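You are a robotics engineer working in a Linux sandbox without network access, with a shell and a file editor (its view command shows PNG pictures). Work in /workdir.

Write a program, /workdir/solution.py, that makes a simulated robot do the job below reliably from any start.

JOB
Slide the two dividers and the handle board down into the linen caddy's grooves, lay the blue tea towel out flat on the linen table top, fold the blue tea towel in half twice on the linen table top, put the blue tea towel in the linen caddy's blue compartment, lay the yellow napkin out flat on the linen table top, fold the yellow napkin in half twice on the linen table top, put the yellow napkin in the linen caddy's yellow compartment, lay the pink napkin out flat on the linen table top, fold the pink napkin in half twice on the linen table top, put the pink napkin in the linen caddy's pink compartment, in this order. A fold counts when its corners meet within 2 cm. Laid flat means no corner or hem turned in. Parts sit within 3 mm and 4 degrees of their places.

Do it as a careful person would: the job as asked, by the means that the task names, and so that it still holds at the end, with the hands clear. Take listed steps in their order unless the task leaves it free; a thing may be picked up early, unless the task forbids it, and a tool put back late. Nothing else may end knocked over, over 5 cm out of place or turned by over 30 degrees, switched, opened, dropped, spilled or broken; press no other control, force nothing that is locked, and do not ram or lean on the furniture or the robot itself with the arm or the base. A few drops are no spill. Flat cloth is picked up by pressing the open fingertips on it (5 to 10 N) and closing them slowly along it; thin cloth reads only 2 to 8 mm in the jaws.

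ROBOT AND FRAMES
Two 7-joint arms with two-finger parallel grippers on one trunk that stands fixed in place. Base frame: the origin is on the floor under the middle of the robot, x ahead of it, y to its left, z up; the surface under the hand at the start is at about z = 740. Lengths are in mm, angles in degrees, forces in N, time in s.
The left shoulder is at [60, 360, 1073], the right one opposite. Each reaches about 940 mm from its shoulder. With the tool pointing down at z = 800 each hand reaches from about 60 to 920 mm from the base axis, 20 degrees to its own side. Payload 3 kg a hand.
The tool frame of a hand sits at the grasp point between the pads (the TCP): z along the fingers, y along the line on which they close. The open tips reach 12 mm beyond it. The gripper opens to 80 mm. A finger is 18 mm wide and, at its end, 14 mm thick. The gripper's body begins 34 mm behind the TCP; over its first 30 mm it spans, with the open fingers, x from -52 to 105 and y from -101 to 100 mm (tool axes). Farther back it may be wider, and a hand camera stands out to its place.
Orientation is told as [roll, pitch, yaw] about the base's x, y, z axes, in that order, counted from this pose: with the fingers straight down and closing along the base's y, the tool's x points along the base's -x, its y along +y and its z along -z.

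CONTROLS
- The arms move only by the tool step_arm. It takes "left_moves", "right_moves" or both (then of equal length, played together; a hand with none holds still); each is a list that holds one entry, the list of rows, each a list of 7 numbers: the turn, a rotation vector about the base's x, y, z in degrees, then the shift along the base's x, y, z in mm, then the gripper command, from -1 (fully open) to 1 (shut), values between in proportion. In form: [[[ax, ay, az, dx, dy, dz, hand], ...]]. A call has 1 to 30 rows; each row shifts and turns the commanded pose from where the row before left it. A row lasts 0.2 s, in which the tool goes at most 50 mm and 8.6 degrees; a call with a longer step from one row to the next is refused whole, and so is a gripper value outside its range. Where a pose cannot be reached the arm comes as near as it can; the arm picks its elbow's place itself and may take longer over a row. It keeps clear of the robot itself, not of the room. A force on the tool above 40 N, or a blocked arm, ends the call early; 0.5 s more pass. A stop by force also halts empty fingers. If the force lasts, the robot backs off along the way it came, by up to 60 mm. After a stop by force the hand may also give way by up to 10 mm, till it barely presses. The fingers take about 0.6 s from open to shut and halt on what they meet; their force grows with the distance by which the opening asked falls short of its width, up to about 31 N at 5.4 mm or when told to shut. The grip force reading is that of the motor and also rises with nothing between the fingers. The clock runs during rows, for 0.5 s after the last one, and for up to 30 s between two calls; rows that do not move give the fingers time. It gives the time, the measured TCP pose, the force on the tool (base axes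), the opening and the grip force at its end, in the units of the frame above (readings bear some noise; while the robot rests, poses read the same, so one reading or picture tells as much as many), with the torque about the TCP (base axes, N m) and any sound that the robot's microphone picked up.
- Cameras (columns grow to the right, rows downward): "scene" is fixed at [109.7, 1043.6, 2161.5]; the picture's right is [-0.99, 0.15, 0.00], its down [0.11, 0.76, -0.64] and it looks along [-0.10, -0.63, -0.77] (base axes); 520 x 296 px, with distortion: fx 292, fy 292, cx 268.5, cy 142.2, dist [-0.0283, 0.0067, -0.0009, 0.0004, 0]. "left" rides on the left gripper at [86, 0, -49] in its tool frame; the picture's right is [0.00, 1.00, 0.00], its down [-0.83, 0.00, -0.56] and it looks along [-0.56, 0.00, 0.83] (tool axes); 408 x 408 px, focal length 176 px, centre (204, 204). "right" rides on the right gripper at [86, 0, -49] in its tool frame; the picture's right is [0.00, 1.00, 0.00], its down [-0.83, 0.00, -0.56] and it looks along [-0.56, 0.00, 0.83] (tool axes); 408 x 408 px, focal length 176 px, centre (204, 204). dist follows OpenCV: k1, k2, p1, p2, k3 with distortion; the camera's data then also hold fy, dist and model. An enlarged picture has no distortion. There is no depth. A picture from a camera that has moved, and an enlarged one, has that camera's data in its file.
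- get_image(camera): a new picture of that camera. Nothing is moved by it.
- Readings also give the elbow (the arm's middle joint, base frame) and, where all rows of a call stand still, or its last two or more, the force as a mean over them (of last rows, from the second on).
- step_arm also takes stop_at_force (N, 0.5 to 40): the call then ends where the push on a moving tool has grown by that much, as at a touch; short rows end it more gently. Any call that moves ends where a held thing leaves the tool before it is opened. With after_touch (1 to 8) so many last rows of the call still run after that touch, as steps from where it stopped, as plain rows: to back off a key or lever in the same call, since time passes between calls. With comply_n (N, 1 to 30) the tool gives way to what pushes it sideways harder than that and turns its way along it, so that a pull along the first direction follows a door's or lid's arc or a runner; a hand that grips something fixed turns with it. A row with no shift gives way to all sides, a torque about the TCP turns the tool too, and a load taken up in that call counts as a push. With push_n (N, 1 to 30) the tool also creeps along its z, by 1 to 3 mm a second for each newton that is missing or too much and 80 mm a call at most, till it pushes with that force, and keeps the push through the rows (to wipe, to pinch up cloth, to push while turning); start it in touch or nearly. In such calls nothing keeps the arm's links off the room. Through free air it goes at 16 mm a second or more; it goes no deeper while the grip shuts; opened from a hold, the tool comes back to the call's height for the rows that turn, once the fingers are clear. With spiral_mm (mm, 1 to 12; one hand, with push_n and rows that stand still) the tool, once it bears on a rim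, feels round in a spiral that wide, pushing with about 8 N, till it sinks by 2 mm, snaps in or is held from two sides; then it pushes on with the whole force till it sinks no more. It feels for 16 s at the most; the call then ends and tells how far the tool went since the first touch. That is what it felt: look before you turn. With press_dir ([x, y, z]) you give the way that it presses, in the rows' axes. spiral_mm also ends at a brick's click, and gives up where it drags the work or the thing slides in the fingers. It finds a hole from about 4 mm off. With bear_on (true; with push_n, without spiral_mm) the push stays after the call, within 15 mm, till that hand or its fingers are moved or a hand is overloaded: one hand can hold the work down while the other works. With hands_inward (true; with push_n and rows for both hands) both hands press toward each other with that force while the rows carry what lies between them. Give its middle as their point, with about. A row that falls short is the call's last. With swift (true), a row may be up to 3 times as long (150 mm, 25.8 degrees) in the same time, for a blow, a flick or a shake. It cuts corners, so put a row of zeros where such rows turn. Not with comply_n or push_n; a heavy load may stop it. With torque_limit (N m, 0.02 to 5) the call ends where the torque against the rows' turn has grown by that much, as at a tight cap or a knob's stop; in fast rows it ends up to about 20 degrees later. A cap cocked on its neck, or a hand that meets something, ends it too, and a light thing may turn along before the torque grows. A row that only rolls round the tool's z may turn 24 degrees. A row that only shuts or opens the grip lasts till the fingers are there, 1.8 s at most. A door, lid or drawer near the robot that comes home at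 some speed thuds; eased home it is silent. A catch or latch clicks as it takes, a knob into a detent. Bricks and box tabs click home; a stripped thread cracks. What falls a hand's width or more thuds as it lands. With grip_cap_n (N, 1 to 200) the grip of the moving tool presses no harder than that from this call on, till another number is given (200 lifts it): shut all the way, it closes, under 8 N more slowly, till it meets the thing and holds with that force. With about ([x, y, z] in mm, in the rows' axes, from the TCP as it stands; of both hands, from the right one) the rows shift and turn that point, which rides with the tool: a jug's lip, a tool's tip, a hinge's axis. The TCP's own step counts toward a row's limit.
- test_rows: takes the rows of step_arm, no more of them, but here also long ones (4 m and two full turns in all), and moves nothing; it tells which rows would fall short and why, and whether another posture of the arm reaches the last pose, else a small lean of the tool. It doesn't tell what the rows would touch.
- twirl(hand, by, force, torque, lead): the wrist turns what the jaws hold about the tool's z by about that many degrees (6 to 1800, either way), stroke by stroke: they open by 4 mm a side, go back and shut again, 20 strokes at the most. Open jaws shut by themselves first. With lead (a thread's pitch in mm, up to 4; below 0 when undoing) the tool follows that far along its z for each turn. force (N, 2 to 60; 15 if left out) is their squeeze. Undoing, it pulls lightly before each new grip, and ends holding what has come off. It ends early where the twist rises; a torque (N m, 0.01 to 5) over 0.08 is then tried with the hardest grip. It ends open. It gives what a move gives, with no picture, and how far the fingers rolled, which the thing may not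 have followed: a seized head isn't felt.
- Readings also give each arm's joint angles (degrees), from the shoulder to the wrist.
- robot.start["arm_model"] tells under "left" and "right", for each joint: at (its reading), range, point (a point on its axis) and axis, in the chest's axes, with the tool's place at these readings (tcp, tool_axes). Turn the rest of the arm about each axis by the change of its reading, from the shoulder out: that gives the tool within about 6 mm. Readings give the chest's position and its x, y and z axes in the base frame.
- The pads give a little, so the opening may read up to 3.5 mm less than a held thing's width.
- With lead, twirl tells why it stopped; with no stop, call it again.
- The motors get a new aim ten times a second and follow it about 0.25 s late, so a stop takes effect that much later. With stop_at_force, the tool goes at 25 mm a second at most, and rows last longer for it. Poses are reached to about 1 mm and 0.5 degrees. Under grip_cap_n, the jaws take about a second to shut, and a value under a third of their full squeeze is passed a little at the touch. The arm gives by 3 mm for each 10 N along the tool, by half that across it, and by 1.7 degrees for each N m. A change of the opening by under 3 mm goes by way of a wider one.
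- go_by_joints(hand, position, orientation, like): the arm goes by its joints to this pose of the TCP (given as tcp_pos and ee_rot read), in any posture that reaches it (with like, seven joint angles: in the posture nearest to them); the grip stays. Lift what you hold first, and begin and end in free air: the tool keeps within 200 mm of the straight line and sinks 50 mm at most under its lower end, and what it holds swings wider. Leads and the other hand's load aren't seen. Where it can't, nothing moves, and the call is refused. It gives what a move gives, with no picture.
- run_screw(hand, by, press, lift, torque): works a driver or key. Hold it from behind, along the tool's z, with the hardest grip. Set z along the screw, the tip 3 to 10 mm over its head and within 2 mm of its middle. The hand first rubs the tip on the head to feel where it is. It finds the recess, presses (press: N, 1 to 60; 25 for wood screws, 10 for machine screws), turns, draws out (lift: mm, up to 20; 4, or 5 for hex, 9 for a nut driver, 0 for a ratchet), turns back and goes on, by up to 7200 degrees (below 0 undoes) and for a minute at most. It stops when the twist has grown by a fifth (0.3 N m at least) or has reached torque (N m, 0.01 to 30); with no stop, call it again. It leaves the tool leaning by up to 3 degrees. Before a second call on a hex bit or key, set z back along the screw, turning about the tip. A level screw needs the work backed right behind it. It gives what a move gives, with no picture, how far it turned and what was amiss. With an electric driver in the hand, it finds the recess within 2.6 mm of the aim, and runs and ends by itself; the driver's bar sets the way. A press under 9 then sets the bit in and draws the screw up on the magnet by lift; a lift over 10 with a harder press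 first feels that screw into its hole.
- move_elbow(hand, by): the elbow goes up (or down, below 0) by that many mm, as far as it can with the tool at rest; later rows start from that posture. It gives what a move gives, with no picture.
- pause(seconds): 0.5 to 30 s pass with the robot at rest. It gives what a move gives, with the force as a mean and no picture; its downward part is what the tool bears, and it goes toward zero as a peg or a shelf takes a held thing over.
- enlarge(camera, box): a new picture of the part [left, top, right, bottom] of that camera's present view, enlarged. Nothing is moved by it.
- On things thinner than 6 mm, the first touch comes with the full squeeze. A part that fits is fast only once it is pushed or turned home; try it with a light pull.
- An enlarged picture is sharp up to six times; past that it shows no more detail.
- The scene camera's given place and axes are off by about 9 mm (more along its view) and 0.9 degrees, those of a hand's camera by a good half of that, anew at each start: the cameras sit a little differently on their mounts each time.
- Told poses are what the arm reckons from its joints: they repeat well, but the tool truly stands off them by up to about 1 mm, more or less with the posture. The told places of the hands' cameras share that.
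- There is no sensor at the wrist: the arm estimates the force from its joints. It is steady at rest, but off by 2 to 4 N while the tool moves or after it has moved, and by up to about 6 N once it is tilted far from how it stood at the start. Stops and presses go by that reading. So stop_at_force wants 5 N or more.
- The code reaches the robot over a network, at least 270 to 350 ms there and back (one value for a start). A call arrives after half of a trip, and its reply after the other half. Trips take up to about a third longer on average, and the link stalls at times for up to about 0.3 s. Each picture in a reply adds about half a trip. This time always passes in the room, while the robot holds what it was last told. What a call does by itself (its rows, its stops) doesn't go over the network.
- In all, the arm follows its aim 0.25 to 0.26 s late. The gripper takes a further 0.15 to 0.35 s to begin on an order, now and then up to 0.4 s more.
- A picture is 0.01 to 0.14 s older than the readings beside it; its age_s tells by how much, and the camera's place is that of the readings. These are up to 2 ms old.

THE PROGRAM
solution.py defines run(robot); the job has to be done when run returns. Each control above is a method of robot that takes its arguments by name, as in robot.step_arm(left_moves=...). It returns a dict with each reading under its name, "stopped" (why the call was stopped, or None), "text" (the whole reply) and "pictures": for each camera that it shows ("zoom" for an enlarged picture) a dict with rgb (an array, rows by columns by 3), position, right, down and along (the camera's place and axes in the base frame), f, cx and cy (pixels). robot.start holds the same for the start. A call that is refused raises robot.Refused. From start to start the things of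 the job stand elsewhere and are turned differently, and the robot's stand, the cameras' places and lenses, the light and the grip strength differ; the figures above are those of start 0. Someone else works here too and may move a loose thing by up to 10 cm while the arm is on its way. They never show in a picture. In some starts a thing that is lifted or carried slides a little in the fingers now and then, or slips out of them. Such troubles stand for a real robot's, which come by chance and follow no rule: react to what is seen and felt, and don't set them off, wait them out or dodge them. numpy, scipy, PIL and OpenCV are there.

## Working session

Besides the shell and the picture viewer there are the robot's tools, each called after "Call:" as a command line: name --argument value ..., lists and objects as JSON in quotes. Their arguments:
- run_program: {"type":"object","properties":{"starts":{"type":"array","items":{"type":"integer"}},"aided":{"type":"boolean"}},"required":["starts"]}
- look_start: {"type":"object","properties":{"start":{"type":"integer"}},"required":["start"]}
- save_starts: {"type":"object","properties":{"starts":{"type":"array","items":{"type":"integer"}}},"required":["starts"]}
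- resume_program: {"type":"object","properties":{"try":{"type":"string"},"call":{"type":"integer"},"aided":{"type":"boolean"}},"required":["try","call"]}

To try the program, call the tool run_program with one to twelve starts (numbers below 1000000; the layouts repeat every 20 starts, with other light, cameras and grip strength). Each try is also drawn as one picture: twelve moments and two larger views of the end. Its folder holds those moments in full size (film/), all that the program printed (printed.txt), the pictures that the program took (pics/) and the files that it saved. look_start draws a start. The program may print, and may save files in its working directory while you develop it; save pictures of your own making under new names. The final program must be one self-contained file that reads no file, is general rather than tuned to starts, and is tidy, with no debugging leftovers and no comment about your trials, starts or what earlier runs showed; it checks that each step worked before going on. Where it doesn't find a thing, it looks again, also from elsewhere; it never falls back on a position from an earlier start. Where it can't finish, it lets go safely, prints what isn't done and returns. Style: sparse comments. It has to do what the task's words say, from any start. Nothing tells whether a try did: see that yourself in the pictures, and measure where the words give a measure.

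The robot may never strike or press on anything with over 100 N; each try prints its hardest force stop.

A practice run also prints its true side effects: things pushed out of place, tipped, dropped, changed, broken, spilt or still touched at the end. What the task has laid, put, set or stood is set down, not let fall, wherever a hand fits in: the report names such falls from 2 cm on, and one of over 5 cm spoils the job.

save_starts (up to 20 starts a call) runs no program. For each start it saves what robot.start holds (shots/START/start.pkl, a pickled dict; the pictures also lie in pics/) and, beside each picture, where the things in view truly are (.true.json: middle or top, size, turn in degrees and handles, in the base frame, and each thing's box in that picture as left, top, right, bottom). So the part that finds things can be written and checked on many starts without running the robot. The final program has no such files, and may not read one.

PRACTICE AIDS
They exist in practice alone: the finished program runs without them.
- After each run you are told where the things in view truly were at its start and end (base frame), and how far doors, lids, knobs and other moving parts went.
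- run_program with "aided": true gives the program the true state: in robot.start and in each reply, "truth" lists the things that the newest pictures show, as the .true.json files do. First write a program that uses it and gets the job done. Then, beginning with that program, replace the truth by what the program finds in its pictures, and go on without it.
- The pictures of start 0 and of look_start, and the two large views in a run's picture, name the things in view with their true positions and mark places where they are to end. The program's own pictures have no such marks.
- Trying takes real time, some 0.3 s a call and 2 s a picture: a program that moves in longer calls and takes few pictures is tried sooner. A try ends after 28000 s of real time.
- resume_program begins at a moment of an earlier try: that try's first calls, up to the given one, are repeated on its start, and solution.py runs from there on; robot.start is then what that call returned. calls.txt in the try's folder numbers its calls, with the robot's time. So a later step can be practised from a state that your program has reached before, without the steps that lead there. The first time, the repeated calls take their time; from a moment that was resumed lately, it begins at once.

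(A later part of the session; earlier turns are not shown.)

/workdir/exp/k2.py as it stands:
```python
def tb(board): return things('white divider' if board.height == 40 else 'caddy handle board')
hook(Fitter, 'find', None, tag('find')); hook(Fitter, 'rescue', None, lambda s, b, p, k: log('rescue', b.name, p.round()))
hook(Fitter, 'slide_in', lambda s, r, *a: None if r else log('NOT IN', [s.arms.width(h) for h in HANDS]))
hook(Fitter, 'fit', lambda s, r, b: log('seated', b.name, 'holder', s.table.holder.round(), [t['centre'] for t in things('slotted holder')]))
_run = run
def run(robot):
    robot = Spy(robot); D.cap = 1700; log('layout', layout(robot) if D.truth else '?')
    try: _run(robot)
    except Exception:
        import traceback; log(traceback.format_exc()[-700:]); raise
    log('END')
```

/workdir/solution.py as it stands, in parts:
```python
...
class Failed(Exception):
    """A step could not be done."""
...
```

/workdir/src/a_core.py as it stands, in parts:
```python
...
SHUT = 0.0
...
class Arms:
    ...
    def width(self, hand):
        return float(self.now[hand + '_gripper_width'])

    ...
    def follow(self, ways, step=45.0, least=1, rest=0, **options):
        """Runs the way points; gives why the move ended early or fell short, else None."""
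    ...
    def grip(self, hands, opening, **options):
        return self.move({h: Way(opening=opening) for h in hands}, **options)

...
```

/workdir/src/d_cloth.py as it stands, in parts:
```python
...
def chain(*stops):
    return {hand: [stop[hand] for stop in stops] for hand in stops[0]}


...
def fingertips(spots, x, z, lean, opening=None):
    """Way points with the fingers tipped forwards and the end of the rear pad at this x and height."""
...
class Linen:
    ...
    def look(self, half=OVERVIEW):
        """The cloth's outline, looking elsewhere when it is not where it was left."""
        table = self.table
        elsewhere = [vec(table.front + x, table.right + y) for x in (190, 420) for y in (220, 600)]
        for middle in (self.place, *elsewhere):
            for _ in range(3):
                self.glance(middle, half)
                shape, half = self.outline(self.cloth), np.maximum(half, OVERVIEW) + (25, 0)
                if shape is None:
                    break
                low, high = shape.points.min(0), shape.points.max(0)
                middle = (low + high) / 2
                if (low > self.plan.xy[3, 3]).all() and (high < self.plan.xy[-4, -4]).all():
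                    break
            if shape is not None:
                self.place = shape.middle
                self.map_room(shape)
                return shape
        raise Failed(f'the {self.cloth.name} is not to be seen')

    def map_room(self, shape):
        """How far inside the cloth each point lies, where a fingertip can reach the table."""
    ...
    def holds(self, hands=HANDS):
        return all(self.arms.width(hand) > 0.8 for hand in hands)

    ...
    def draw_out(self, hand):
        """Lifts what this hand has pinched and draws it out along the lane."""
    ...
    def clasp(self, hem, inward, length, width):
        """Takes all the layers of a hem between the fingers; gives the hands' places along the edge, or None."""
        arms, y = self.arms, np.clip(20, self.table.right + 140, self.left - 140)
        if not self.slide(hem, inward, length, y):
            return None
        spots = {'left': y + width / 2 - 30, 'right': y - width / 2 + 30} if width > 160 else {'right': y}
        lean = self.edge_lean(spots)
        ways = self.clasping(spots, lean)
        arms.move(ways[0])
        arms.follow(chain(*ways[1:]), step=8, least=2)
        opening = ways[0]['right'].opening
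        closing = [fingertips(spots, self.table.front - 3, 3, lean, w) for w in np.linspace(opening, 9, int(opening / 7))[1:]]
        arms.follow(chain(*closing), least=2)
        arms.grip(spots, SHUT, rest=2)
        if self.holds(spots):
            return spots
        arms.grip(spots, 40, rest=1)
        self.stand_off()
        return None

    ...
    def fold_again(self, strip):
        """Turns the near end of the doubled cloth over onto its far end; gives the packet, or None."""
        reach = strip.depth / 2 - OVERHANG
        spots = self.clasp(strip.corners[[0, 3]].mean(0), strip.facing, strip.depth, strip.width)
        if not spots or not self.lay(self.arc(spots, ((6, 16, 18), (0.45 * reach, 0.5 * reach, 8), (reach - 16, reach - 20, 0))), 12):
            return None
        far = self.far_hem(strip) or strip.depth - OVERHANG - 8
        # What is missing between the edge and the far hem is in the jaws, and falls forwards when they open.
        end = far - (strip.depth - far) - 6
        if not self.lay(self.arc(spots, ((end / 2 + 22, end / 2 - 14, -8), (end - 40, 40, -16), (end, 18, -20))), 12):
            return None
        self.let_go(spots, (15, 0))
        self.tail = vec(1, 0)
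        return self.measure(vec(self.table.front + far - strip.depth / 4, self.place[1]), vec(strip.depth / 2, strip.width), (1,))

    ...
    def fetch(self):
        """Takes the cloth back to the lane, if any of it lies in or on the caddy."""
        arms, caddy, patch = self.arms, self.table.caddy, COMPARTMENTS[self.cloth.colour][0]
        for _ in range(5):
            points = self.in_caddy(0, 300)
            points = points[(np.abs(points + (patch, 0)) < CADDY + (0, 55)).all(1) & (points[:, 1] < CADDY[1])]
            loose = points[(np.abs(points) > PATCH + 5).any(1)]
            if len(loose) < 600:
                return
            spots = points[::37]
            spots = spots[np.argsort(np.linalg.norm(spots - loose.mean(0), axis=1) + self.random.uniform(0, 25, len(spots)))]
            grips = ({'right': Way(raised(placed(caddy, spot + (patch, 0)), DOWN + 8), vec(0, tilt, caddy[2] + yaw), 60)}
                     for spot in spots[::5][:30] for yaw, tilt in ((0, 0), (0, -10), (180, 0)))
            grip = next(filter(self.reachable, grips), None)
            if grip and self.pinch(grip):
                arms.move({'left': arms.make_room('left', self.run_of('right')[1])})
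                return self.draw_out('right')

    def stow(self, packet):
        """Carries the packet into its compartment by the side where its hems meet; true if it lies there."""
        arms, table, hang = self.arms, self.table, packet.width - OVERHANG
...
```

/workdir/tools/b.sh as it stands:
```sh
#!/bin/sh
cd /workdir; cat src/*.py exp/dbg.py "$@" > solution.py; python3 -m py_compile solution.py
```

```bash
cd /workdir; nproc; for d in runs/059_* runs/064*; do echo $(tail -1 $d/log.txt | cut -c1-12) $(stat -c %y $d/p001*.pkl | cut -c12-19); done; python3 - <<'E'
p = '/workdir/src/d_cloth.py'; s = open(p).read()
a = s.index("        opening = ways[0]['right'].opening\n"); b = s.index("        arms.grip(spots, SHUT, rest=2)\n        if self.holds(spots):")
s = s[:a] + '''        for _ in range(3):
            opening = max(arms.width(hand) for hand in spots)
            closing = [fingertips(spots, self.table.front - 3, 3, lean, w) for w in np.linspace(opening, 9, int(opening / 7))[1:]]
            if not closing or not arms.follow(chain(*closing), least=2):
                break
''' + s[b:]
s = s.replace("(strip.depth - far) - 6", "(strip.depth - far) - 3")
open(p, 'w').write(s)
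E
```

```text
2
[ 826 377] 07:24:51
[ 651 288] 07:25:48
[ 891 428] 07:24:55
[ 944 456] 07:25:48
[1480 606] 07:25:46
[ 785 370] 07:24:51
[1185 575] 07:25:49
[1086 581] 07:25:47
[ 681 314] 07:25:45
[ 875 424] 07:24:51
[1208 562] 07:24:53
[1174 602] 07:24:49
[ 466 500] 09:11:40
```

```bash
cd /workdir; python3 - <<'E'
p = '/workdir/src/d_cloth.py'; s = open(p).read()
def rep(a, b):
    global s
    assert a in s, a
    s = s.replace(a, b)
rep("""                return shape
        raise Failed(f'the {self.cloth.name} is not to be seen')""", """                return shape
        if self.fetch():
            return self.look()
        raise Failed(f'the {self.cloth.name} is not to be seen')""")
rep('"""Takes the cloth back to the lane, if any of it lies in or on the caddy."""', '"""Takes the cloth back to the lane if any of it lies in or on the caddy; true if it did."""')
rep("""            if len(loose) < 600:
                return
""", """            if len(loose) < 600:
                break
""")
rep("""                return self.draw_out('right')
""", """                self.draw_out('right')
                return True
        return False
""")
open(p, 'w').write(s)
E
sed -i 's/D.cap = 1700/D.cap = 1750/' exp/k2.py; tools/b.sh exp/k0.py exp/k2.py; python3 -c "
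import runpy; runpy.run_path('solution.py')"; python3 -m pyflakes solution.py 2>/dev/null | head
```

```text
(no output)
```

Call:
run_program --starts '[200,201,202,203,204,205,207,209,210,213,215,217]' --aided true

```text
start 200: the program ran to its end; ended at 1789 s after 793 calls; force stops 0; side effects: none; picture: runs/065_start200/film.png
truly, at the start (base frame, mm): caddy handle board middle [809.0, -18.0, 780.0], turned -91.0 degrees; white divider middle [733.0, -16.0, 765.0], turned -91.0 degrees; white divider middle [771.0, -17.0, 765.0], turned -91.0 degrees; blue tea towel middle [599.0, 7.0, 757.0], its own corners [[565.0, 61.0, 741.0], [482.0, -31.0, 741.0], [678.0, -35.0, 741.0], [622.0, 133.0, 741.0]], 40% lying open; linen table top top [724.0, -11.0, 740.0], turned -90.0 degrees; linen caddy's blue compartment top [676.0, -395.0, 748.0], turned -90.0 degrees; yellow napkin middle [493.0, 292.0, 757.0], its own corners [[410.0, 374.0, 744.0], [403.0, 261.0, 741.0], [506.0, 206.0, 741.0], [608.0, 329.0, 744.0]], 34% lying open; linen caddy's yellow compartment top [510.0, -395.0, 748.0], turned -90.0 degrees; pink napkin middle [717.0, 392.0, 756.0], its own corners [[726.0, 502.0, 741.0], [744.0, 440.0, 741.0], [769.0, 370.0, 751.0], [646.0, 418.0, 741.0]], 29% lying open; linen caddy's pink compartment top [842.0, -395.0, 748.0], turned -90.0 degrees; linen caddy middle [676.0, -395.0, 779.0], turned -90.0 degrees
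truly, at the end (base frame, mm): caddy handle board middle [427.0, -393.0, 783.0], turned -90.0 degrees; white divider middle [592.0, -392.0, 768.0], turned -90.0 degrees; white divider middle [758.0, -393.0, 768.0], turned -90.0 degrees; blue tea towel middle [674.0, -391.0, 752.0], its own corners [[608.0, -301.0, 749.0], [609.0, -299.0, 750.0], [610.0, -300.0, 752.0], [615.0, -300.0, 754.0]], 26% lying open; linen table top top [724.0, -11.0, 740.0], turned -90.0 degrees; linen caddy's blue compartment top [676.0, -393.0, 748.0], turned -90.0 degrees; yellow napkin middle [542.0, -60.0, 751.0], its own corners [[494.0, 33.0, 756.0], [522.0, -158.0, 751.0], [486.0, -102.0, 741.0], [618.0, 49.0, 757.0]], 43% lying open; linen caddy's yellow compartment top [510.0, -392.0, 748.0], turned -90.0 degrees; pink napkin middle [717.0, 392.0, 756.0], its own corners [[726.0, 502.0, 741.0], [744.0, 440.0, 741.0], [769.0, 370.0, 751.0], [646.0, 418.0, 741.0]], 29% lying open; linen caddy's pink compartment top [842.0, -394.0, 748.0], turned -90.0 degrees
Stopped: too long. Not done: lay out, fold and stow the yellow napkin; lay out, fold and stow the pink napkin.

start 201: the program ran to its end; ended at 901 s after 402 calls; force stops 0; side effects: none; picture: runs/065_start201/film.png
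truly, at the start (base frame, mm): caddy handle board middle [721.0, -40.0, 780.0], turned -78.0 degrees; white divider middle [646.0, -56.0, 765.0], turned -78.0 degrees; white divider middle [684.0, -48.0, 765.0], turned -78.0 degrees; blue tea towel middle [499.0, 57.0, 756.0], its own corners [[465.0, 111.0, 741.0], [382.0, 19.0, 741.0], [577.0, 15.0, 741.0], [522.0, 183.0, 741.0]], 40% lying open; linen table top top [624.0, 39.0, 740.0], turned -90.0 degrees; linen caddy's blue compartment top [576.0, -345.0, 748.0], turned -90.0 degrees; yellow napkin middle [414.0, 425.0, 755.0], its own corners [[342.0, 514.0, 741.0], [320.0, 363.0, 741.0], [446.0, 358.0, 744.0], [522.0, 471.0, 743.0]], 36% lying open; linen caddy's yellow compartment top [410.0, -345.0, 748.0], turned -90.0 degrees; pink napkin middle [687.0, 335.0, 755.0], its own corners [[675.0, 449.0, 741.0], [702.0, 384.0, 741.0], [739.0, 240.0, 741.0], [637.0, 362.0, 741.0]], 31% lying open; linen caddy's pink compartment top [742.0, -345.0, 748.0], turned -90.0 degrees; slotted holder middle [684.0, -48.0, 748.0], turned -78.0 degrees; linen caddy middle [576.0, -345.0, 779.0], turned -90.0 degrees
truly, at the end (base frame, mm): caddy handle board middle [327.0, -341.0, 783.0], turned -91.0 degrees; white divider middle [492.0, -343.0, 768.0], turned -90.0 degrees; white divider middle [658.0, -343.0, 768.0], turned -90.0 degrees; blue tea towel middle [576.0, -338.0, 752.0], its own corners [[513.0, -251.0, 749.0], [511.0, -247.0, 751.0], [510.0, -245.0, 752.0], [521.0, -242.0, 754.0]], 27% lying open; linen table top top [624.0, 39.0, 740.0], turned -90.0 degrees; linen caddy's blue compartment top [576.0, -343.0, 748.0], turned -90.0 degrees; yellow napkin middle [442.0, 19.0, 743.0], its own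 corners [[505.0, -35.0, 741.0], [493.0, -44.0, 746.0], [498.0, -41.0, 742.0], [507.0, -36.0, 742.0]], 28% lying open; linen caddy's yellow compartment top [410.0, -341.0, 748.0], turned -90.0 degrees; pink napkin middle [687.0, 335.0, 755.0], its own corners [[675.0, 449.0, 741.0], [702.0, 384.0, 741.0], [739.0, 240.0, 741.0], [637.0, 362.0, 741.0]], 31% lying open; linen caddy's pink compartment top [742.0, -344.0, 748.0], turned -90.0 degrees; linen caddy middle [576.0, -343.0, 779.0], turned -90.0 degrees
Stopped: the yellow compartment is out of reach. Not done: lay out, fold and stow the yellow napkin; lay out, fold and stow the pink napkin.

start 202: the program ran to its end; ended at 919 s after 409 calls; force stops 0; side effects: none; picture: runs/065_start202/film.png
truly, at the start (base frame, mm): caddy handle board middle [761.0, -163.0, 780.0], turned -87.0 degrees; white divider middle [685.0, -167.0, 765.0], turned -87.0 degrees; white divider middle [723.0, -165.0, 765.0], turned -87.0 degrees; blue tea towel middle [550.0, -43.0, 756.0], its own corners [[515.0, 11.0, 741.0], [432.0, -81.0, 741.0], [628.0, -85.0, 741.0], [572.0, 83.0, 741.0]], 40% lying open; linen table top top [674.0, -61.0, 740.0], turned -90.0 degrees; linen caddy's blue compartment top [626.0, -445.0, 748.0], turned -90.0 degrees; yellow napkin middle [472.0, 366.0, 758.0], its own corners [[394.0, 448.0, 756.0], [367.0, 343.0, 741.0], [467.0, 282.0, 742.0], [596.0, 399.0, 744.0]], 34% lying open; linen caddy's yellow compartment top [460.0, -445.0, 748.0], turned -90.0 degrees; pink napkin middle [706.0, 339.0, 756.0], its own corners [[730.0, 448.0, 741.0], [712.0, 367.0, 742.0], [751.0, 246.0, 742.0], [647.0, 366.0, 741.0]], 29% lying open; linen caddy's pink compartment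 top [792.0, -445.0, 748.0], turned -90.0 degrees; slotted holder middle [723.0, -165.0, 748.0], turned -87.0 degrees; linen caddy middle [626.0, -445.0, 779.0], turned -90.0 degrees; caddy leaflet middle [927.0, -22.0, 873.0], turned -90.0 degrees
truly, at the end (base frame, mm): caddy handle board middle [376.0, -438.0, 783.0], turned -90.0 degrees; white divider middle [542.0, -440.0, 768.0], turned -90.0 degrees; white divider middle [708.0, -442.0, 768.0], turned -90.0 degrees; blue tea towel middle [622.0, -438.0, 752.0], its own corners [[565.0, -344.0, 755.0], [569.0, -344.0, 756.0], [558.0, -346.0, 749.0], [560.0, -344.0, 750.0]], 26% lying open; linen table top top [674.0, -61.0, 740.0], turned -90.0 degrees; linen caddy's blue compartment top [626.0, -440.0, 748.0], turned -90.0 degrees; yellow napkin middle [495.0, 22.0, 743.0], its own corners [[547.0, -38.0, 752.0], [550.0, -35.0, 754.0], [554.0, -36.0, 741.0], [559.0, -34.0, 741.0]], 26% lying open; linen caddy's yellow compartment top [460.0, -439.0, 748.0], turned -90.0 degrees; pink napkin middle [706.0, 339.0, 756.0], its own corners [[730.0, 448.0, 741.0], [712.0, 367.0, 742.0], [751.0, 246.0, 742.0], [647.0, 366.0, 741.0]], 29% lying open; linen caddy's pink compartment top [792.0, -441.0, 748.0], turned -90.0 degrees; linen caddy middle [626.0, -440.0, 779.0], turned -90.0 degrees; slotted holder middle [722.0, -165.0, 748.0], turned -87.0 degrees
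Stopped: the yellow compartment is out of reach. Not done: lay out, fold and stow the yellow napkin; lay out, fold and stow the pink napkin.

start 203: the program ran to its end; ended at 1759 s after 768 calls; force stops 0; side effects: none; picture: runs/065_start203/film.png
truly, at the start (base frame, mm): caddy handle board middle [770.0, -61.0, 780.0], turned -94.0 degrees; white divider middle [694.0, -56.0, 765.0], turned -94.0 degrees; white divider middle [732.0, -58.0, 765.0], turned -94.0 degrees; blue tea towel middle [550.0, 7.0, 756.0], its own corners [[515.0, 61.0, 741.0], [432.0, -31.0, 741.0], [628.0, -35.0, 741.0], [572.0, 133.0, 741.0]], 41% lying open; linen table top top [674.0, -11.0, 740.0], turned -90.0 degrees; linen caddy's blue compartment top [626.0, -395.0, 748.0], turned -90.0 degrees; yellow napkin middle [450.0, 342.0, 759.0], its own corners [[358.0, 393.0, 742.0], [382.0, 285.0, 741.0], [484.0, 239.0, 741.0], [574.0, 393.0, 742.0]], 36% lying open; linen caddy's yellow compartment top [460.0, -395.0, 748.0], turned -90.0 degrees; pink napkin middle [726.0, 360.0, 756.0], its own corners [[712.0, 459.0, 741.0], [735.0, 400.0, 741.0], [736.0, 332.0, 780.0], [658.0, 409.0, 741.0]], 30% lying open; linen caddy's pink compartment top [792.0, -395.0, 748.0], turned -90.0 degrees; linen caddy middle [626.0, -395.0, 779.0], turned -90.0 degrees; slotted holder middle [732.0, -58.0, 748.0], turned -94.0 degrees
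truly, at the end (base frame, mm): caddy handle board middle [375.0, -389.0, 783.0], turned -90.0 degrees; white divider middle [542.0, -391.0, 768.0], turned -90.0 degrees; white divider middle [707.0, -391.0, 768.0], turned -90.0 degrees; blue tea towel middle [626.0, -387.0, 752.0], its own corners [[565.0, -297.0, 760.0], [561.0, -297.0, 749.0], [568.0, -292.0, 750.0], [572.0, -293.0, 749.0]], 27% lying open; linen table top top [674.0, -11.0, 740.0], turned -90.0 degrees; linen caddy's blue compartment top [625.0, -390.0, 748.0], turned -90.0 degrees; yellow napkin middle [496.0, 43.0, 742.0], its own corners [[565.0, 169.0, 742.0], [566.0, -82.0, 746.0], [374.0, -81.0, 741.0], [411.0, 133.0, 765.0]], 83% lying open; linen caddy's yellow compartment top [459.0, -389.0, 748.0], turned -90.0 degrees; pink napkin middle [726.0, 360.0, 756.0], its own corners [[712.0, 459.0, 741.0], [735.0, 400.0, 741.0], [736.0, 332.0, 780.0], [658.0, 409.0, 741.0]], 30% lying open; linen caddy's pink compartment top [791.0, -391.0, 748.0], turned -90.0 degrees
Stopped: too long. Not done: lay out, fold and stow the yellow napkin; lay out, fold and stow the pink napkin.

start 204: the program ran to its end; ended at 335 s after 172 calls; force stops 0; side effects: none; picture: runs/065_start204/film.png
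truly, at the start (base frame, mm): caddy handle board middle [771.0, -183.0, 780.0], turned -86.0 degrees; white divider middle [695.0, -188.0, 765.0], turned -86.0 degrees; white divider middle [733.0, -186.0, 765.0], turned -86.0 degrees; blue tea towel middle [550.0, -93.0, 756.0], its own corners [[515.0, -39.0, 741.0], [432.0, -131.0, 741.0], [628.0, -135.0, 741.0], [572.0, 33.0, 741.0]], 41% lying open; linen table top top [674.0, -111.0, 740.0], turned -90.0 degrees; linen caddy's blue compartment top [626.0, -495.0, 748.0], turned -90.0 degrees; yellow napkin middle [477.0, 221.0, 757.0], its own corners [[418.0, 308.0, 741.0], [379.0, 180.0, 741.0], [504.0, 148.0, 741.0], [598.0, 246.0, 741.0]], 31% lying open; linen caddy's yellow compartment top [460.0, -495.0, 748.0], turned -90.0 degrees; pink napkin middle [741.0, 259.0, 757.0], its own corners [[762.0, 385.0, 769.0], [744.0, 314.0, 741.0], [786.0, 149.0, 741.0], [654.0, 245.0, 741.0]], 32% lying open; linen caddy's pink compartment top [792.0, -495.0, 748.0], turned -90.0 degrees; slotted holder middle [733.0, -186.0, 748.0], turned -86.0 degrees; linen caddy middle [626.0, -495.0, 779.0], turned -90.0 degrees; caddy leaflet middle [919.0, -52.0, 873.0], turned -91.0 degrees
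truly, at the end (base frame, mm): caddy handle board middle [494.0, -282.0, 743.0], turned 180.0 degrees; white divider middle [543.0, -492.0, 768.0], turned -90.0 degrees; white divider middle [709.0, -492.0, 768.0], turned -90.0 degrees; blue tea towel middle [550.0, -93.0, 756.0], its own corners [[515.0, -39.0, 741.0], [432.0, -131.0, 741.0], [628.0, -135.0, 741.0], [572.0, 33.0, 741.0]], 41% lying open; linen table top top [674.0, -111.0, 740.0], turned -90.0 degrees; linen caddy's blue compartment top [626.0, -492.0, 748.0], turned -90.0 degrees; yellow napkin middle [477.0, 221.0, 757.0], its own corners [[418.0, 308.0, 741.0], [379.0, 180.0, 741.0], [504.0, 148.0, 741.0], [598.0, 246.0, 741.0]], 31% lying open; linen caddy's yellow compartment top [460.0, -492.0, 748.0], turned -90.0 degrees; pink napkin middle [741.0, 259.0, 757.0], its own corners [[762.0, 385.0, 769.0], [744.0, 314.0, 741.0], [786.0, 149.0, 741.0], [654.0, 245.0, 741.0]], 32% lying open; linen caddy's pink compartment top [792.0, -493.0, 748.0], turned -90.0 degrees; linen caddy middle [626.0, -492.0, 779.0], turned -90.0 degrees
Stopped: the handle board would not go into its grooves. Not done: fit the handle board; lay out, fold and stow the blue tea towel; lay out, fold and stow the yellow napkin; lay out, fold and stow the pink napkin.

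start 205: the program ran to its end; ended at 1246 s after 555 calls; force stops 0; side effects: none; picture: runs/065_start205/film.png
truly, at the start (base frame, mm): caddy handle board middle [824.0, -4.0, 780.0], turned -82.0 degrees; white divider middle [749.0, -14.0, 765.0], turned -82.0 degrees; white divider middle [786.0, -9.0, 765.0], turned -82.0 degrees; blue tea towel middle [600.0, 106.0, 756.0], its own corners [[565.0, 161.0, 741.0], [482.0, 69.0, 741.0], [678.0, 64.0, 741.0], [622.0, 233.0, 741.0]], 41% lying open; linen table top top [724.0, 89.0, 740.0], turned -90.0 degrees; linen caddy's blue compartment top [676.0, -295.0, 748.0], turned -90.0 degrees; yellow napkin middle [511.0, 472.0, 757.0], its own corners [[441.0, 556.0, 744.0], [425.0, 431.0, 741.0], [554.0, 401.0, 741.0], [628.0, 495.0, 741.0]], 29% lying open; linen caddy's yellow compartment top [510.0, -295.0, 748.0], turned -90.0 degrees; pink napkin middle [765.0, 453.0, 756.0], its own corners [[762.0, 580.0, 741.0], [782.0, 491.0, 741.0], [805.0, 321.0, 741.0], [706.0, 458.0, 744.0]], 39% lying open; linen caddy's pink compartment top [842.0, -295.0, 748.0], turned -90.0 degrees; linen caddy middle [676.0, -295.0, 779.0], turned -90.0 degrees; slotted holder middle [786.0, -9.0, 748.0], turned -82.0 degrees
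truly, at the end (base frame, mm): caddy handle board middle [427.0, -293.0, 783.0], turned -90.0 degrees; white divider middle [593.0, -294.0, 768.0], turned -90.0 degrees; white divider middle [759.0, -294.0, 768.0], turned -90.0 degrees; blue tea towel middle [675.0, -293.0, 752.0], its own corners [[616.0, -202.0, 757.0], [619.0, -202.0, 758.0], [610.0, -204.0, 749.0], [613.0, -200.0, 750.0]], 26% lying open; linen table top top [724.0, 89.0, 740.0], turned -90.0 degrees; linen caddy's blue compartment top [676.0, -294.0, 748.0], turned -90.0 degrees; yellow napkin middle [546.0, 18.0, 743.0], its own corners [[600.0, -42.0, 750.0], [595.0, -26.0, 745.0], [609.0, -41.0, 741.0], [601.0, -42.0, 749.0]], 27% lying open; linen caddy's yellow compartment top [510.0, -294.0, 748.0], turned -90.0 degrees; pink napkin middle [765.0, 453.0, 756.0], its own corners [[762.0, 580.0, 741.0], [782.0, 491.0, 741.0], [805.0, 321.0, 741.0], [706.0, 458.0, 744.0]], 39% lying open; linen caddy's pink compartment top [842.0, -294.0, 748.0], turned -90.0 degrees; linen caddy middle [676.0, -294.0, 779.0], turned -90.0 degrees
Stopped: the yellow compartment is out of reach. Not done: lay out, fold and stow the yellow napkin; lay out, fold and stow the pink napkin.

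start 207: the program ran to its end; ended at 1719 s after 712 calls; force stops 0; side effects: none; picture: runs/065_start207/film.png
truly, at the start (base frame, mm): caddy handle board middle [811.0, -50.0, 780.0], turned -85.0 degrees; white divider middle [736.0, -57.0, 765.0], turned -85.0 degrees; white divider middle [773.0, -53.0, 765.0], turned -85.0 degrees; blue tea towel middle [599.0, 57.0, 756.0], its own corners [[565.0, 111.0, 741.0], [482.0, 19.0, 741.0], [678.0, 15.0, 741.0], [622.0, 183.0, 741.0]], 40% lying open; linen table top top [724.0, 39.0, 740.0], turned -90.0 degrees; linen caddy's blue compartment top [676.0, -345.0, 748.0], turned -90.0 degrees; yellow napkin middle [516.0, 427.0, 759.0], its own corners [[450.0, 518.0, 753.0], [411.0, 409.0, 741.0], [511.0, 349.0, 741.0], [641.0, 468.0, 750.0]], 36% lying open; linen caddy's yellow compartment top [510.0, -345.0, 748.0], turned -90.0 degrees; pink napkin middle [745.0, 423.0, 757.0], its own corners [[734.0, 524.0, 741.0], [755.0, 470.0, 741.0], [785.0, 394.0, 751.0], [671.0, 443.0, 741.0]], 30% lying open; linen caddy's pink compartment top [842.0, -345.0, 748.0], turned -90.0 degrees; linen caddy middle [676.0, -345.0, 779.0], turned -90.0 degrees; slotted holder middle [773.0, -53.0, 748.0], turned -85.0 degrees
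truly, at the end (base frame, mm): caddy handle board middle [427.0, -341.0, 783.0], turned -90.0 degrees; white divider middle [593.0, -343.0, 768.0], turned -90.0 degrees; white divider middle [759.0, -342.0, 768.0], turned -90.0 degrees; blue tea towel middle [676.0, -338.0, 752.0], its own corners [[616.0, -249.0, 749.0], [612.0, -246.0, 750.0], [614.0, -243.0, 750.0], [634.0, -257.0, 768.0]], 27% lying open; linen table top top [724.0, 39.0, 740.0], turned -90.0 degrees; linen caddy's blue compartment top [676.0, -343.0, 748.0], turned -90.0 degrees; yellow napkin middle [554.0, 20.0, 743.0], its own corners [[612.0, -37.0, 743.0], [602.0, -42.0, 743.0], [619.0, -37.0, 741.0], [613.0, -38.0, 742.0]], 27% lying open; linen caddy's yellow compartment top [510.0, -342.0, 748.0], turned -90.0 degrees; pink napkin middle [745.0, 423.0, 757.0], its own corners [[734.0, 524.0, 741.0], [755.0, 470.0, 741.0], [785.0, 394.0, 751.0], [671.0, 443.0, 741.0]], 30% lying open; linen caddy's pink compartment top [842.0, -343.0, 748.0], turned -90.0 degrees; linen caddy middle [676.0, -343.0, 779.0], turned -90.0 degrees
Stopped: the yellow compartment is out of reach. Not done: lay out, fold and stow the yellow napkin; lay out, fold and stow the pink napkin.

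start 209: the program ran to its end; ended at 1522 s after 670 calls; force stops 0; side effects: none; picture: runs/065_start209/film.png
truly, at the start (base frame, mm): caddy handle board middle [671.0, 31.0, 780.0], turned -88.0 degrees; white divider middle [595.0, 29.0, 765.0], turned -88.0 degrees; white divider middle [633.0, 30.0, 765.0], turned -88.0 degrees; blue tea towel middle [450.0, 156.0, 756.0], its own corners [[415.0, 211.0, 741.0], [332.0, 119.0, 741.0], [528.0, 114.0, 741.0], [472.0, 283.0, 741.0]], 41% lying open; linen table top top [574.0, 139.0, 740.0], turned -90.0 degrees; linen caddy's blue compartment top [526.0, -245.0, 748.0], turned -90.0 degrees; yellow napkin middle [358.0, 530.0, 757.0], its own corners [[260.0, 586.0, 741.0], [297.0, 460.0, 741.0], [402.0, 467.0, 741.0], [465.0, 592.0, 746.0]], 32% lying open; linen caddy's yellow compartment top [360.0, -245.0, 748.0], turned -90.0 degrees; pink napkin middle [623.0, 498.0, 756.0], its own corners [[675.0, 605.0, 753.0], [643.0, 554.0, 741.0], [635.0, 372.0, 741.0], [568.0, 532.0, 741.0]], 29% lying open; linen caddy's pink compartment top [692.0, -245.0, 748.0], turned -90.0 degrees; slotted holder middle [633.0, 30.0, 748.0], turned -88.0 degrees; linen caddy middle [526.0, -245.0, 779.0], turned -90.0 degrees; caddy leaflet middle [818.0, 200.0, 873.0], turned -90.0 degrees
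truly, at the end (base frame, mm): caddy handle board middle [277.0, -244.0, 783.0], turned -90.0 degrees; white divider middle [443.0, -245.0, 768.0], turned -90.0 degrees; white divider middle [608.0, -244.0, 768.0], turned -90.0 degrees; blue tea towel middle [526.0, -239.0, 752.0], its own corners [[457.0, -147.0, 753.0], [472.0, -144.0, 754.0], [463.0, -156.0, 749.0], [464.0, -145.0, 749.0]], 27% lying open; linen table top top [574.0, 139.0, 740.0], turned -90.0 degrees; linen caddy's blue compartment top [526.0, -244.0, 748.0], turned -90.0 degrees; yellow napkin middle [398.0, 21.0, 743.0], its own corners [[454.0, -35.0, 744.0], [460.0, -34.0, 741.0], [459.0, -35.0, 741.0], [458.0, -40.0, 742.0]], 28% lying open; linen caddy's yellow compartment top [360.0, -244.0, 748.0], turned -90.0 degrees; pink napkin middle [623.0, 498.0, 756.0], its own corners [[675.0, 605.0, 753.0], [643.0, 554.0, 741.0], [635.0, 372.0, 741.0], [568.0, 532.0, 741.0]], 29% lying open; linen caddy's pink compartment top [692.0, -244.0, 748.0], turned -90.0 degrees; linen caddy middle [526.0, -244.0, 779.0], turned -90.0 degrees; slotted holder middle [645.0, 28.0, 748.0], turned -86.0 degrees
Stopped: the yellow compartment is out of reach. Not done: lay out, fold and stow the yellow napkin; lay out, fold and stow the pink napkin.

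start 210: the program ran to its end; ended at 1782 s after 762 calls; force stops 2, the hardest at 40 N; side effects: none; picture: runs/065_start210/film.png
truly, at the start (base frame, mm): caddy handle board middle [865.0, -122.0, 780.0], turned -88.0 degrees; white divider middle [789.0, -124.0, 765.0], turned -88.0 degrees; white divider middle [827.0, -123.0, 765.0], turned -88.0 degrees; blue tea towel middle [650.0, 7.0, 756.0], its own corners [[615.0, 61.0, 741.0], [532.0, -31.0, 741.0], [728.0, -35.0, 741.0], [672.0, 133.0, 741.0]], 41% lying open; linen table top top [774.0, -11.0, 740.0], turned -90.0 degrees; linen caddy's blue compartment top [726.0, -395.0, 748.0], turned -90.0 degrees; yellow napkin middle [543.0, 402.0, 755.0], its own corners [[449.0, 478.0, 742.0], [440.0, 372.0, 741.0], [555.0, 316.0, 741.0], [667.0, 415.0, 746.0]], 36% lying open; linen caddy's yellow compartment top [560.0, -395.0, 748.0], turned -90.0 degrees; pink napkin middle [783.0, 343.0, 756.0], its own corners [[772.0, 457.0, 742.0], [792.0, 372.0, 741.0], [817.0, 223.0, 741.0], [707.0, 372.0, 741.0]], 36% lying open; linen caddy's pink compartment top [892.0, -395.0, 748.0], turned -90.0 degrees; slotted holder middle [827.0, -123.0, 748.0], turned -88.0 degrees; linen caddy middle [726.0, -395.0, 779.0], turned -90.0 degrees
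truly, at the end (base frame, mm): caddy handle board middle [476.0, -390.0, 783.0], turned -90.0 degrees; white divider middle [642.0, -391.0, 768.0], turned -90.0 degrees; white divider middle [808.0, -391.0, 768.0], turned -90.0 degrees; blue tea towel middle [587.0, 17.0, 747.0], its own corners [[469.0, 152.0, 743.0], [458.0, -160.0, 741.0], [706.0, -167.0, 745.0], [699.0, 172.0, 750.0]], 79% lying open; linen table top top [774.0, -11.0, 740.0], turned -90.0 degrees; linen caddy's blue compartment top [726.0, -391.0, 748.0], turned -90.0 degrees; yellow napkin middle [543.0, 402.0, 755.0], its own corners [[449.0, 478.0, 742.0], [440.0, 372.0, 741.0], [555.0, 316.0, 741.0], [667.0, 415.0, 746.0]], 36% lying open; linen caddy's yellow compartment top [560.0, -391.0, 748.0], turned -90.0 degrees; pink napkin middle [783.0, 343.0, 756.0], its own corners [[772.0, 457.0, 742.0], [792.0, 372.0, 741.0], [818.0, 223.0, 741.0], [707.0, 372.0, 741.0]], 36% lying open; linen caddy's pink compartment top [892.0, -392.0, 748.0], turned -90.0 degrees
Stopped: too long. Not done: lay out, fold and stow the blue tea towel; lay out, fold and stow the yellow napkin; lay out, fold and stow the pink napkin.

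start 213: the program ran to its end; ended at 879 s after 513 calls; force stops 0; side effects: none; picture: runs/065_start213/film.png
truly, at the start (base frame, mm): caddy handle board middle [785.0, 74.0, 780.0], turned -90.0 degrees; white divider middle [709.0, 74.0, 765.0], turned -90.0 degrees; white divider middle [747.0, 74.0, 765.0], turned -90.0 degrees; blue tea towel middle [550.0, 156.0, 756.0], its own corners [[515.0, 211.0, 741.0], [432.0, 119.0, 741.0], [628.0, 114.0, 741.0], [572.0, 283.0, 741.0]], 41% lying open; linen table top top [674.0, 139.0, 740.0], turned -90.0 degrees; linen caddy's blue compartment top [626.0, -245.0, 748.0], turned -90.0 degrees; yellow napkin middle [474.0, 441.0, 760.0], its own corners [[392.0, 515.0, 744.0], [398.0, 393.0, 741.0], [482.0, 357.0, 741.0], [597.0, 485.0, 743.0]], 33% lying open; linen caddy's yellow compartment top [460.0, -245.0, 748.0], turned -90.0 degrees; pink napkin middle [727.0, 468.0, 753.0], its own corners [[732.0, 581.0, 741.0], [745.0, 518.0, 741.0], [721.0, 311.0, 741.0], [661.0, 522.0, 741.0]], 43% lying open; linen caddy's pink compartment top [792.0, -245.0, 748.0], turned -90.0 degrees; linen caddy middle [626.0, -245.0, 779.0], turned -90.0 degrees; slotted holder middle [747.0, 74.0, 748.0], turned -90.0 degrees
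truly, at the end (base frame, mm): caddy handle board middle [792.0, 74.0, 780.0], turned -89.0 degrees; white divider middle [543.0, -245.0, 768.0], turned -90.0 degrees; white divider middle [502.0, 3.0, 760.0], turned -180.0 degrees; blue tea towel middle [550.0, 156.0, 756.0], its own corners [[515.0, 211.0, 741.0], [432.0, 119.0, 741.0], [628.0, 114.0, 741.0], [572.0, 283.0, 741.0]], 41% lying open; linen table top top [674.0, 139.0, 740.0], turned -90.0 degrees; linen caddy's blue compartment top [626.0, -245.0, 748.0], turned -90.0 degrees; yellow napkin middle [474.0, 441.0, 760.0], its own corners [[392.0, 515.0, 744.0], [398.0, 393.0, 741.0], [482.0, 357.0, 741.0], [597.0, 485.0, 743.0]], 33% lying open; linen caddy's yellow compartment top [460.0, -245.0, 748.0], turned -90.0 degrees; pink napkin middle [727.0, 468.0, 753.0], its own corners [[732.0, 581.0, 741.0], [745.0, 518.0, 741.0], [721.0, 311.0, 741.0], [661.0, 522.0, 741.0]], 43% lying open; linen caddy's pink compartment top [792.0, -245.0, 748.0], turned -90.0 degrees; slotted holder middle [748.0, 74.0, 748.0], turned -89.0 degrees; linen caddy middle [626.0, -245.0, 779.0], turned -90.0 degrees
Stopped: the far divider would not go into its grooves. Not done: fit the far divider; fit the handle board; lay out, fold and stow the blue tea towel; lay out, fold and stow the yellow napkin; lay out, fold and stow the pink napkin.

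start 215: the program ran to its end; ended at 1009 s after 438 calls; force stops 0; side effects: none; picture: runs/065_start215/film.png
truly, at the start (base frame, mm): caddy handle board middle [720.0, -61.0, 780.0], turned -102.0 degrees; white divider middle [645.0, -46.0, 765.0], turned -102.0 degrees; white divider middle [683.0, -53.0, 765.0], turned -102.0 degrees; blue tea towel middle [500.0, 7.0, 756.0], its own corners [[465.0, 61.0, 741.0], [382.0, -31.0, 741.0], [578.0, -35.0, 741.0], [522.0, 133.0, 741.0]], 41% lying open; linen table top top [624.0, -11.0, 740.0], turned -90.0 degrees; linen caddy's blue compartment top [576.0, -395.0, 748.0], turned -90.0 degrees; yellow napkin middle [412.0, 362.0, 758.0], its own corners [[324.0, 442.0, 748.0], [313.0, 318.0, 741.0], [448.0, 287.0, 743.0], [525.0, 413.0, 742.0]], 33% lying open; linen caddy's yellow compartment top [410.0, -395.0, 748.0], turned -90.0 degrees; pink napkin middle [631.0, 362.0, 754.0], its own corners [[635.0, 485.0, 741.0], [650.0, 412.0, 741.0], [630.0, 211.0, 744.0], [554.0, 392.0, 741.0]], 41% lying open; linen caddy's pink compartment top [742.0, -395.0, 748.0], turned -90.0 degrees; slotted holder middle [683.0, -53.0, 748.0], turned -102.0 degrees; linen caddy middle [576.0, -395.0, 779.0], turned -90.0 degrees; caddy leaflet middle [868.0, 50.0, 873.0], turned -90.0 degrees
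truly, at the end (base frame, mm): caddy handle board middle [327.0, -393.0, 783.0], turned -90.0 degrees; white divider middle [492.0, -393.0, 768.0], turned -90.0 degrees; white divider middle [659.0, -393.0, 768.0], turned -90.0 degrees; blue tea towel middle [576.0, -390.0, 751.0], its own corners [[513.0, -297.0, 751.0], [517.0, -300.0, 749.0], [517.0, -298.0, 759.0], [509.0, -301.0, 751.0]], 26% lying open; linen table top top [624.0, -11.0, 740.0], turned -90.0 degrees; linen caddy's blue compartment top [576.0, -393.0, 748.0], turned -90.0 degrees; yellow napkin middle [448.0, 20.0, 743.0], its own corners [[504.0, -40.0, 744.0], [509.0, -35.0, 741.0], [504.0, -38.0, 742.0], [507.0, -39.0, 743.0]], 27% lying open; linen caddy's yellow compartment top [410.0, -393.0, 748.0], turned -90.0 degrees; pink napkin middle [631.0, 362.0, 754.0], its own corners [[636.0, 486.0, 741.0], [650.0, 412.0, 741.0], [630.0, 211.0, 744.0], [554.0, 392.0, 741.0]], 41% lying open; linen caddy's pink compartment top [742.0, -394.0, 748.0], turned -90.0 degrees; linen caddy middle [576.0, -393.0, 779.0], turned -90.0 degrees
Stopped: the yellow compartment is out of reach. Not done: lay out, fold and stow the yellow napkin; lay out, fold and stow the pink napkin.

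start 217: the program ran to its end; ended at 974 s after 424 calls; force stops 0; side effects: none; picture: runs/065_start217/film.png
truly, at the start (base frame, mm): caddy handle board middle [832.0, -145.0, 780.0], turned -93.0 degrees; white divider middle [756.0, -142.0, 765.0], turned -93.0 degrees; white divider middle [794.0, -143.0, 765.0], turned -93.0 degrees; blue tea towel middle [600.0, -43.0, 756.0], its own corners [[565.0, 11.0, 741.0], [482.0, -81.0, 741.0], [678.0, -85.0, 741.0], [622.0, 83.0, 741.0]], 41% lying open; linen table top top [724.0, -61.0, 740.0], turned -90.0 degrees; linen caddy's blue compartment top [676.0, -445.0, 748.0], turned -90.0 degrees; yellow napkin middle [503.0, 297.0, 757.0], its own corners [[445.0, 373.0, 741.0], [413.0, 239.0, 741.0], [532.0, 232.0, 745.0], [605.0, 358.0, 747.0]], 33% lying open; linen caddy's yellow compartment top [510.0, -445.0, 748.0], turned -90.0 degrees; pink napkin middle [747.0, 258.0, 754.0], its own corners [[740.0, 367.0, 741.0], [762.0, 304.0, 741.0], [720.0, 109.0, 766.0], [693.0, 298.0, 741.0]], 40% lying open; linen caddy's pink compartment top [842.0, -445.0, 748.0], turned -90.0 degrees; linen caddy middle [676.0, -445.0, 779.0], turned -90.0 degrees; slotted holder middle [794.0, -143.0, 748.0], turned -93.0 degrees
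truly, at the end (base frame, mm): caddy handle board middle [427.0, -443.0, 783.0], turned -90.0 degrees; white divider middle [593.0, -443.0, 768.0], turned -90.0 degrees; white divider middle [759.0, -444.0, 768.0], turned -90.0 degrees; blue tea towel middle [680.0, -440.0, 752.0], its own corners [[617.0, -353.0, 749.0], [614.0, -350.0, 750.0], [614.0, -350.0, 752.0], [620.0, -349.0, 755.0]], 27% lying open; linen table top top [724.0, -61.0, 740.0], turned -90.0 degrees; linen caddy's blue compartment top [676.0, -443.0, 748.0], turned -90.0 degrees; yellow napkin middle [555.0, 18.0, 743.0], its own corners [[614.0, -37.0, 742.0], [615.0, -37.0, 741.0], [610.0, -40.0, 747.0], [617.0, -41.0, 741.0]], 26% lying open; linen caddy's yellow compartment top [510.0, -443.0, 748.0], turned -90.0 degrees; pink napkin middle [747.0, 258.0, 754.0], its own corners [[740.0, 367.0, 741.0], [762.0, 304.0, 741.0], [720.0, 109.0, 766.0], [693.0, 298.0, 741.0]], 40% lying open; linen caddy's pink compartment top [842.0, -443.0, 748.0], turned -90.0 degrees; linen caddy middle [676.0, -443.0, 779.0], turned -90.0 degrees
Stopped: the yellow compartment is out of reach. Not done: lay out, fold and stow the yellow napkin; lay out, fold and stow the pink napkin.
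```

```bash
cd /workdir; python3 tools/seq.py 065
```

```text
200 L0 
  blue@304 41 c sp 62 e sp ! PD 25 c ! miss 24 c miss 25 c miss 25 c miss 25 TR 37 c miss 39 e ! sp 48 c sp 81 to 81 W sm 99 FLAT@713 52 FOLD+@760 26 FOLD+@807 STOW+@869 
  yellow@873 33 TR 28 c miss 33 c ! sp 30 c sp 47 c sp 59 W sp 87 to 87 to 87 W sm 100 to 100 W sm 101 to 101 W sm 101 to 101 W sm 101 to 100 W sm 101 W sm 101 to 101 to 100 W sm 101 W sm 101 W sm 101 to 100 W sm 101 TR END@1788
201 L1 
  blue@246 40 c sp 78 W sm 98 W sm 100 FLAT@392 51 FOLD+@437 26 FOLD+@491 STOW+@558 
  yellow@561 35 TR 33 c sp 36 c miss 37 c sp 63 W sp 89 W sm 104 FLAT@796 53 FOLD+@840 27 FOLD+@892 END@901
202 L2 
  blue@270 41 c sp 56 e sp 68 W sm 100 FLAT@409 51 FOLD+@457 26 FOLD+@503 STOW+@565 
  yellow@569 33 TR 36 c sp 57 W sp 89 to 89 W sm 88 to 89 W sm 103 FLAT@825 53 FOLD+@864 27 FOLD+@909 END@919
203 L3 
  blue@470 41 c sp 51 e sp 62 e sp 51 e sp PD 20 c ! sp 31 c miss 30 c sp PD 20 TR ! 30 e sp 32 c sp 49 e sp 50 c miss 51 c sp 56 e sp 90 W sm 91 W sm 91 W sm 91 W sm 100 FLAT@1210 51 FOLD+@1258 26 FOLD+@1306 STOW+@1366 
  yellow@1369 35 TR 41 W miss 41 W ! sp 48 W sp 62 W sp 70 W sm ! PD 22 c sp 76 W sm 100 to 100 W sp 89 to END@1759
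204 L4 ! END@335
205 L5 
  blue@227 41 c ! miss 44 c sp 73 W miss 74 W sm 93 to 93 W sm 101 to 100 FLAT@431 52 FOLD-@477 52 e sp 51 e miss 50 e ! sp 45 c sp 84 W sm 101 FLAT@700 52 FOLD+@752 26 FOLD+@808 STOW+@869 
  yellow@872 28 TR 39 e sp 49 c sp 90 to 90 W sm 103 to 103 W sm 104 to 104 FLAT@1147 54 FOLD+@1191 26 FOLD+@1238 END@1246
207 L7 
  blue@324 41 c sp 65 e miss 62 e sp 92 W sm 91 W sm 92 W sm 101 FLAT@612 51 FOLD-@661 51 e ! sp 48 e sp PD 22 e ! ! sp 24 c ! sp 32 TR 36 e sp 45 c miss 45 c miss 46 c sp 60 e sp 85 e sp 90 to 88 to 88 W sm 99 FLAT@1223 51 FOLD+@1276 26 FOLD+@1326 STOW+@1390 
  yellow@1393 33 TR 40 c sp 49 c sp 60 W sp 75 W sm 103 FLAT@1620 52 FOLD+@1660 27 FOLD+@1709 END@1718
209 L9 
  blue@241 40 e sp 71 e sp 90 W notouch 90 W sm 99 FLAT@392 ! 51 FOLD+@448 27 FOLD-@516 26 e miss 27 e sp 43 c miss 42 e sp 42 e sp 44 c sp 44 e sp 56 W sp 78 e sp 75 e sp 76 W sm 95 to 95 W sm 99 FLAT@1058 51 FOLD+@1115 27 FOLD+@1166 STOW+@1230 
  yellow@1233 32 TR 28 c sp 56 W sp 90 to 90 W sm 101 FLAT@1418 52 FOLD+@1465 27 FOLD+@1513 END@1521
210 L10 
  blue@278 40 c ! sp 51 e sp ! PD 23 c ! sp 64 e sp 82 to 81 to 81 W sm ! 43 e ! sp ! 62 c ! sp 56 e sp 69 e ! sp 62 TR 41 c ! sp 55 e sp PD 22 e sp ! PD 19 c sp 28 TR 28 c sp 82 to 82 to 81 to 90 to 89 to 90 to 93 W sm 98 to 97 to 97 e sp ! 89 W sm 92 W sm ! 56 e sp 73 TR 40 e sp 46 e sp PD 28 e ! sp PD 21 c ! sp 47 e sp ! 67 e sp 91 W sm END@1782
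213 L13 ! END@879
215 L15 
  blue@252 41 c miss 42 c sp 60 e sp 92 to 92 W sm 91 W sm 92 W sm 100 FLAT@540 52 FOLD+@590 26 FOLD+@642 STOW+@711 
  yellow@714 32 TR 49 W sp 52 c sp 89 to 89 W sm 102 FLAT@903 53 FOLD+@952 26 FOLD+@999 END@1009
217 L17 
  blue@248 41 c ! sp 86 to 94 to 94 to 93 W sp 87 W sm 100 FLAT@432 51 FOLD+@477 26 FOLD+@524 STOW+@592 
  yellow@596 32 TR 34 c miss 42 c sp 34 e sp 44 e sp 86 to 88 W sm 103 FLAT@867 53 FOLD+@912 27 FOLD+@965 END@974
```

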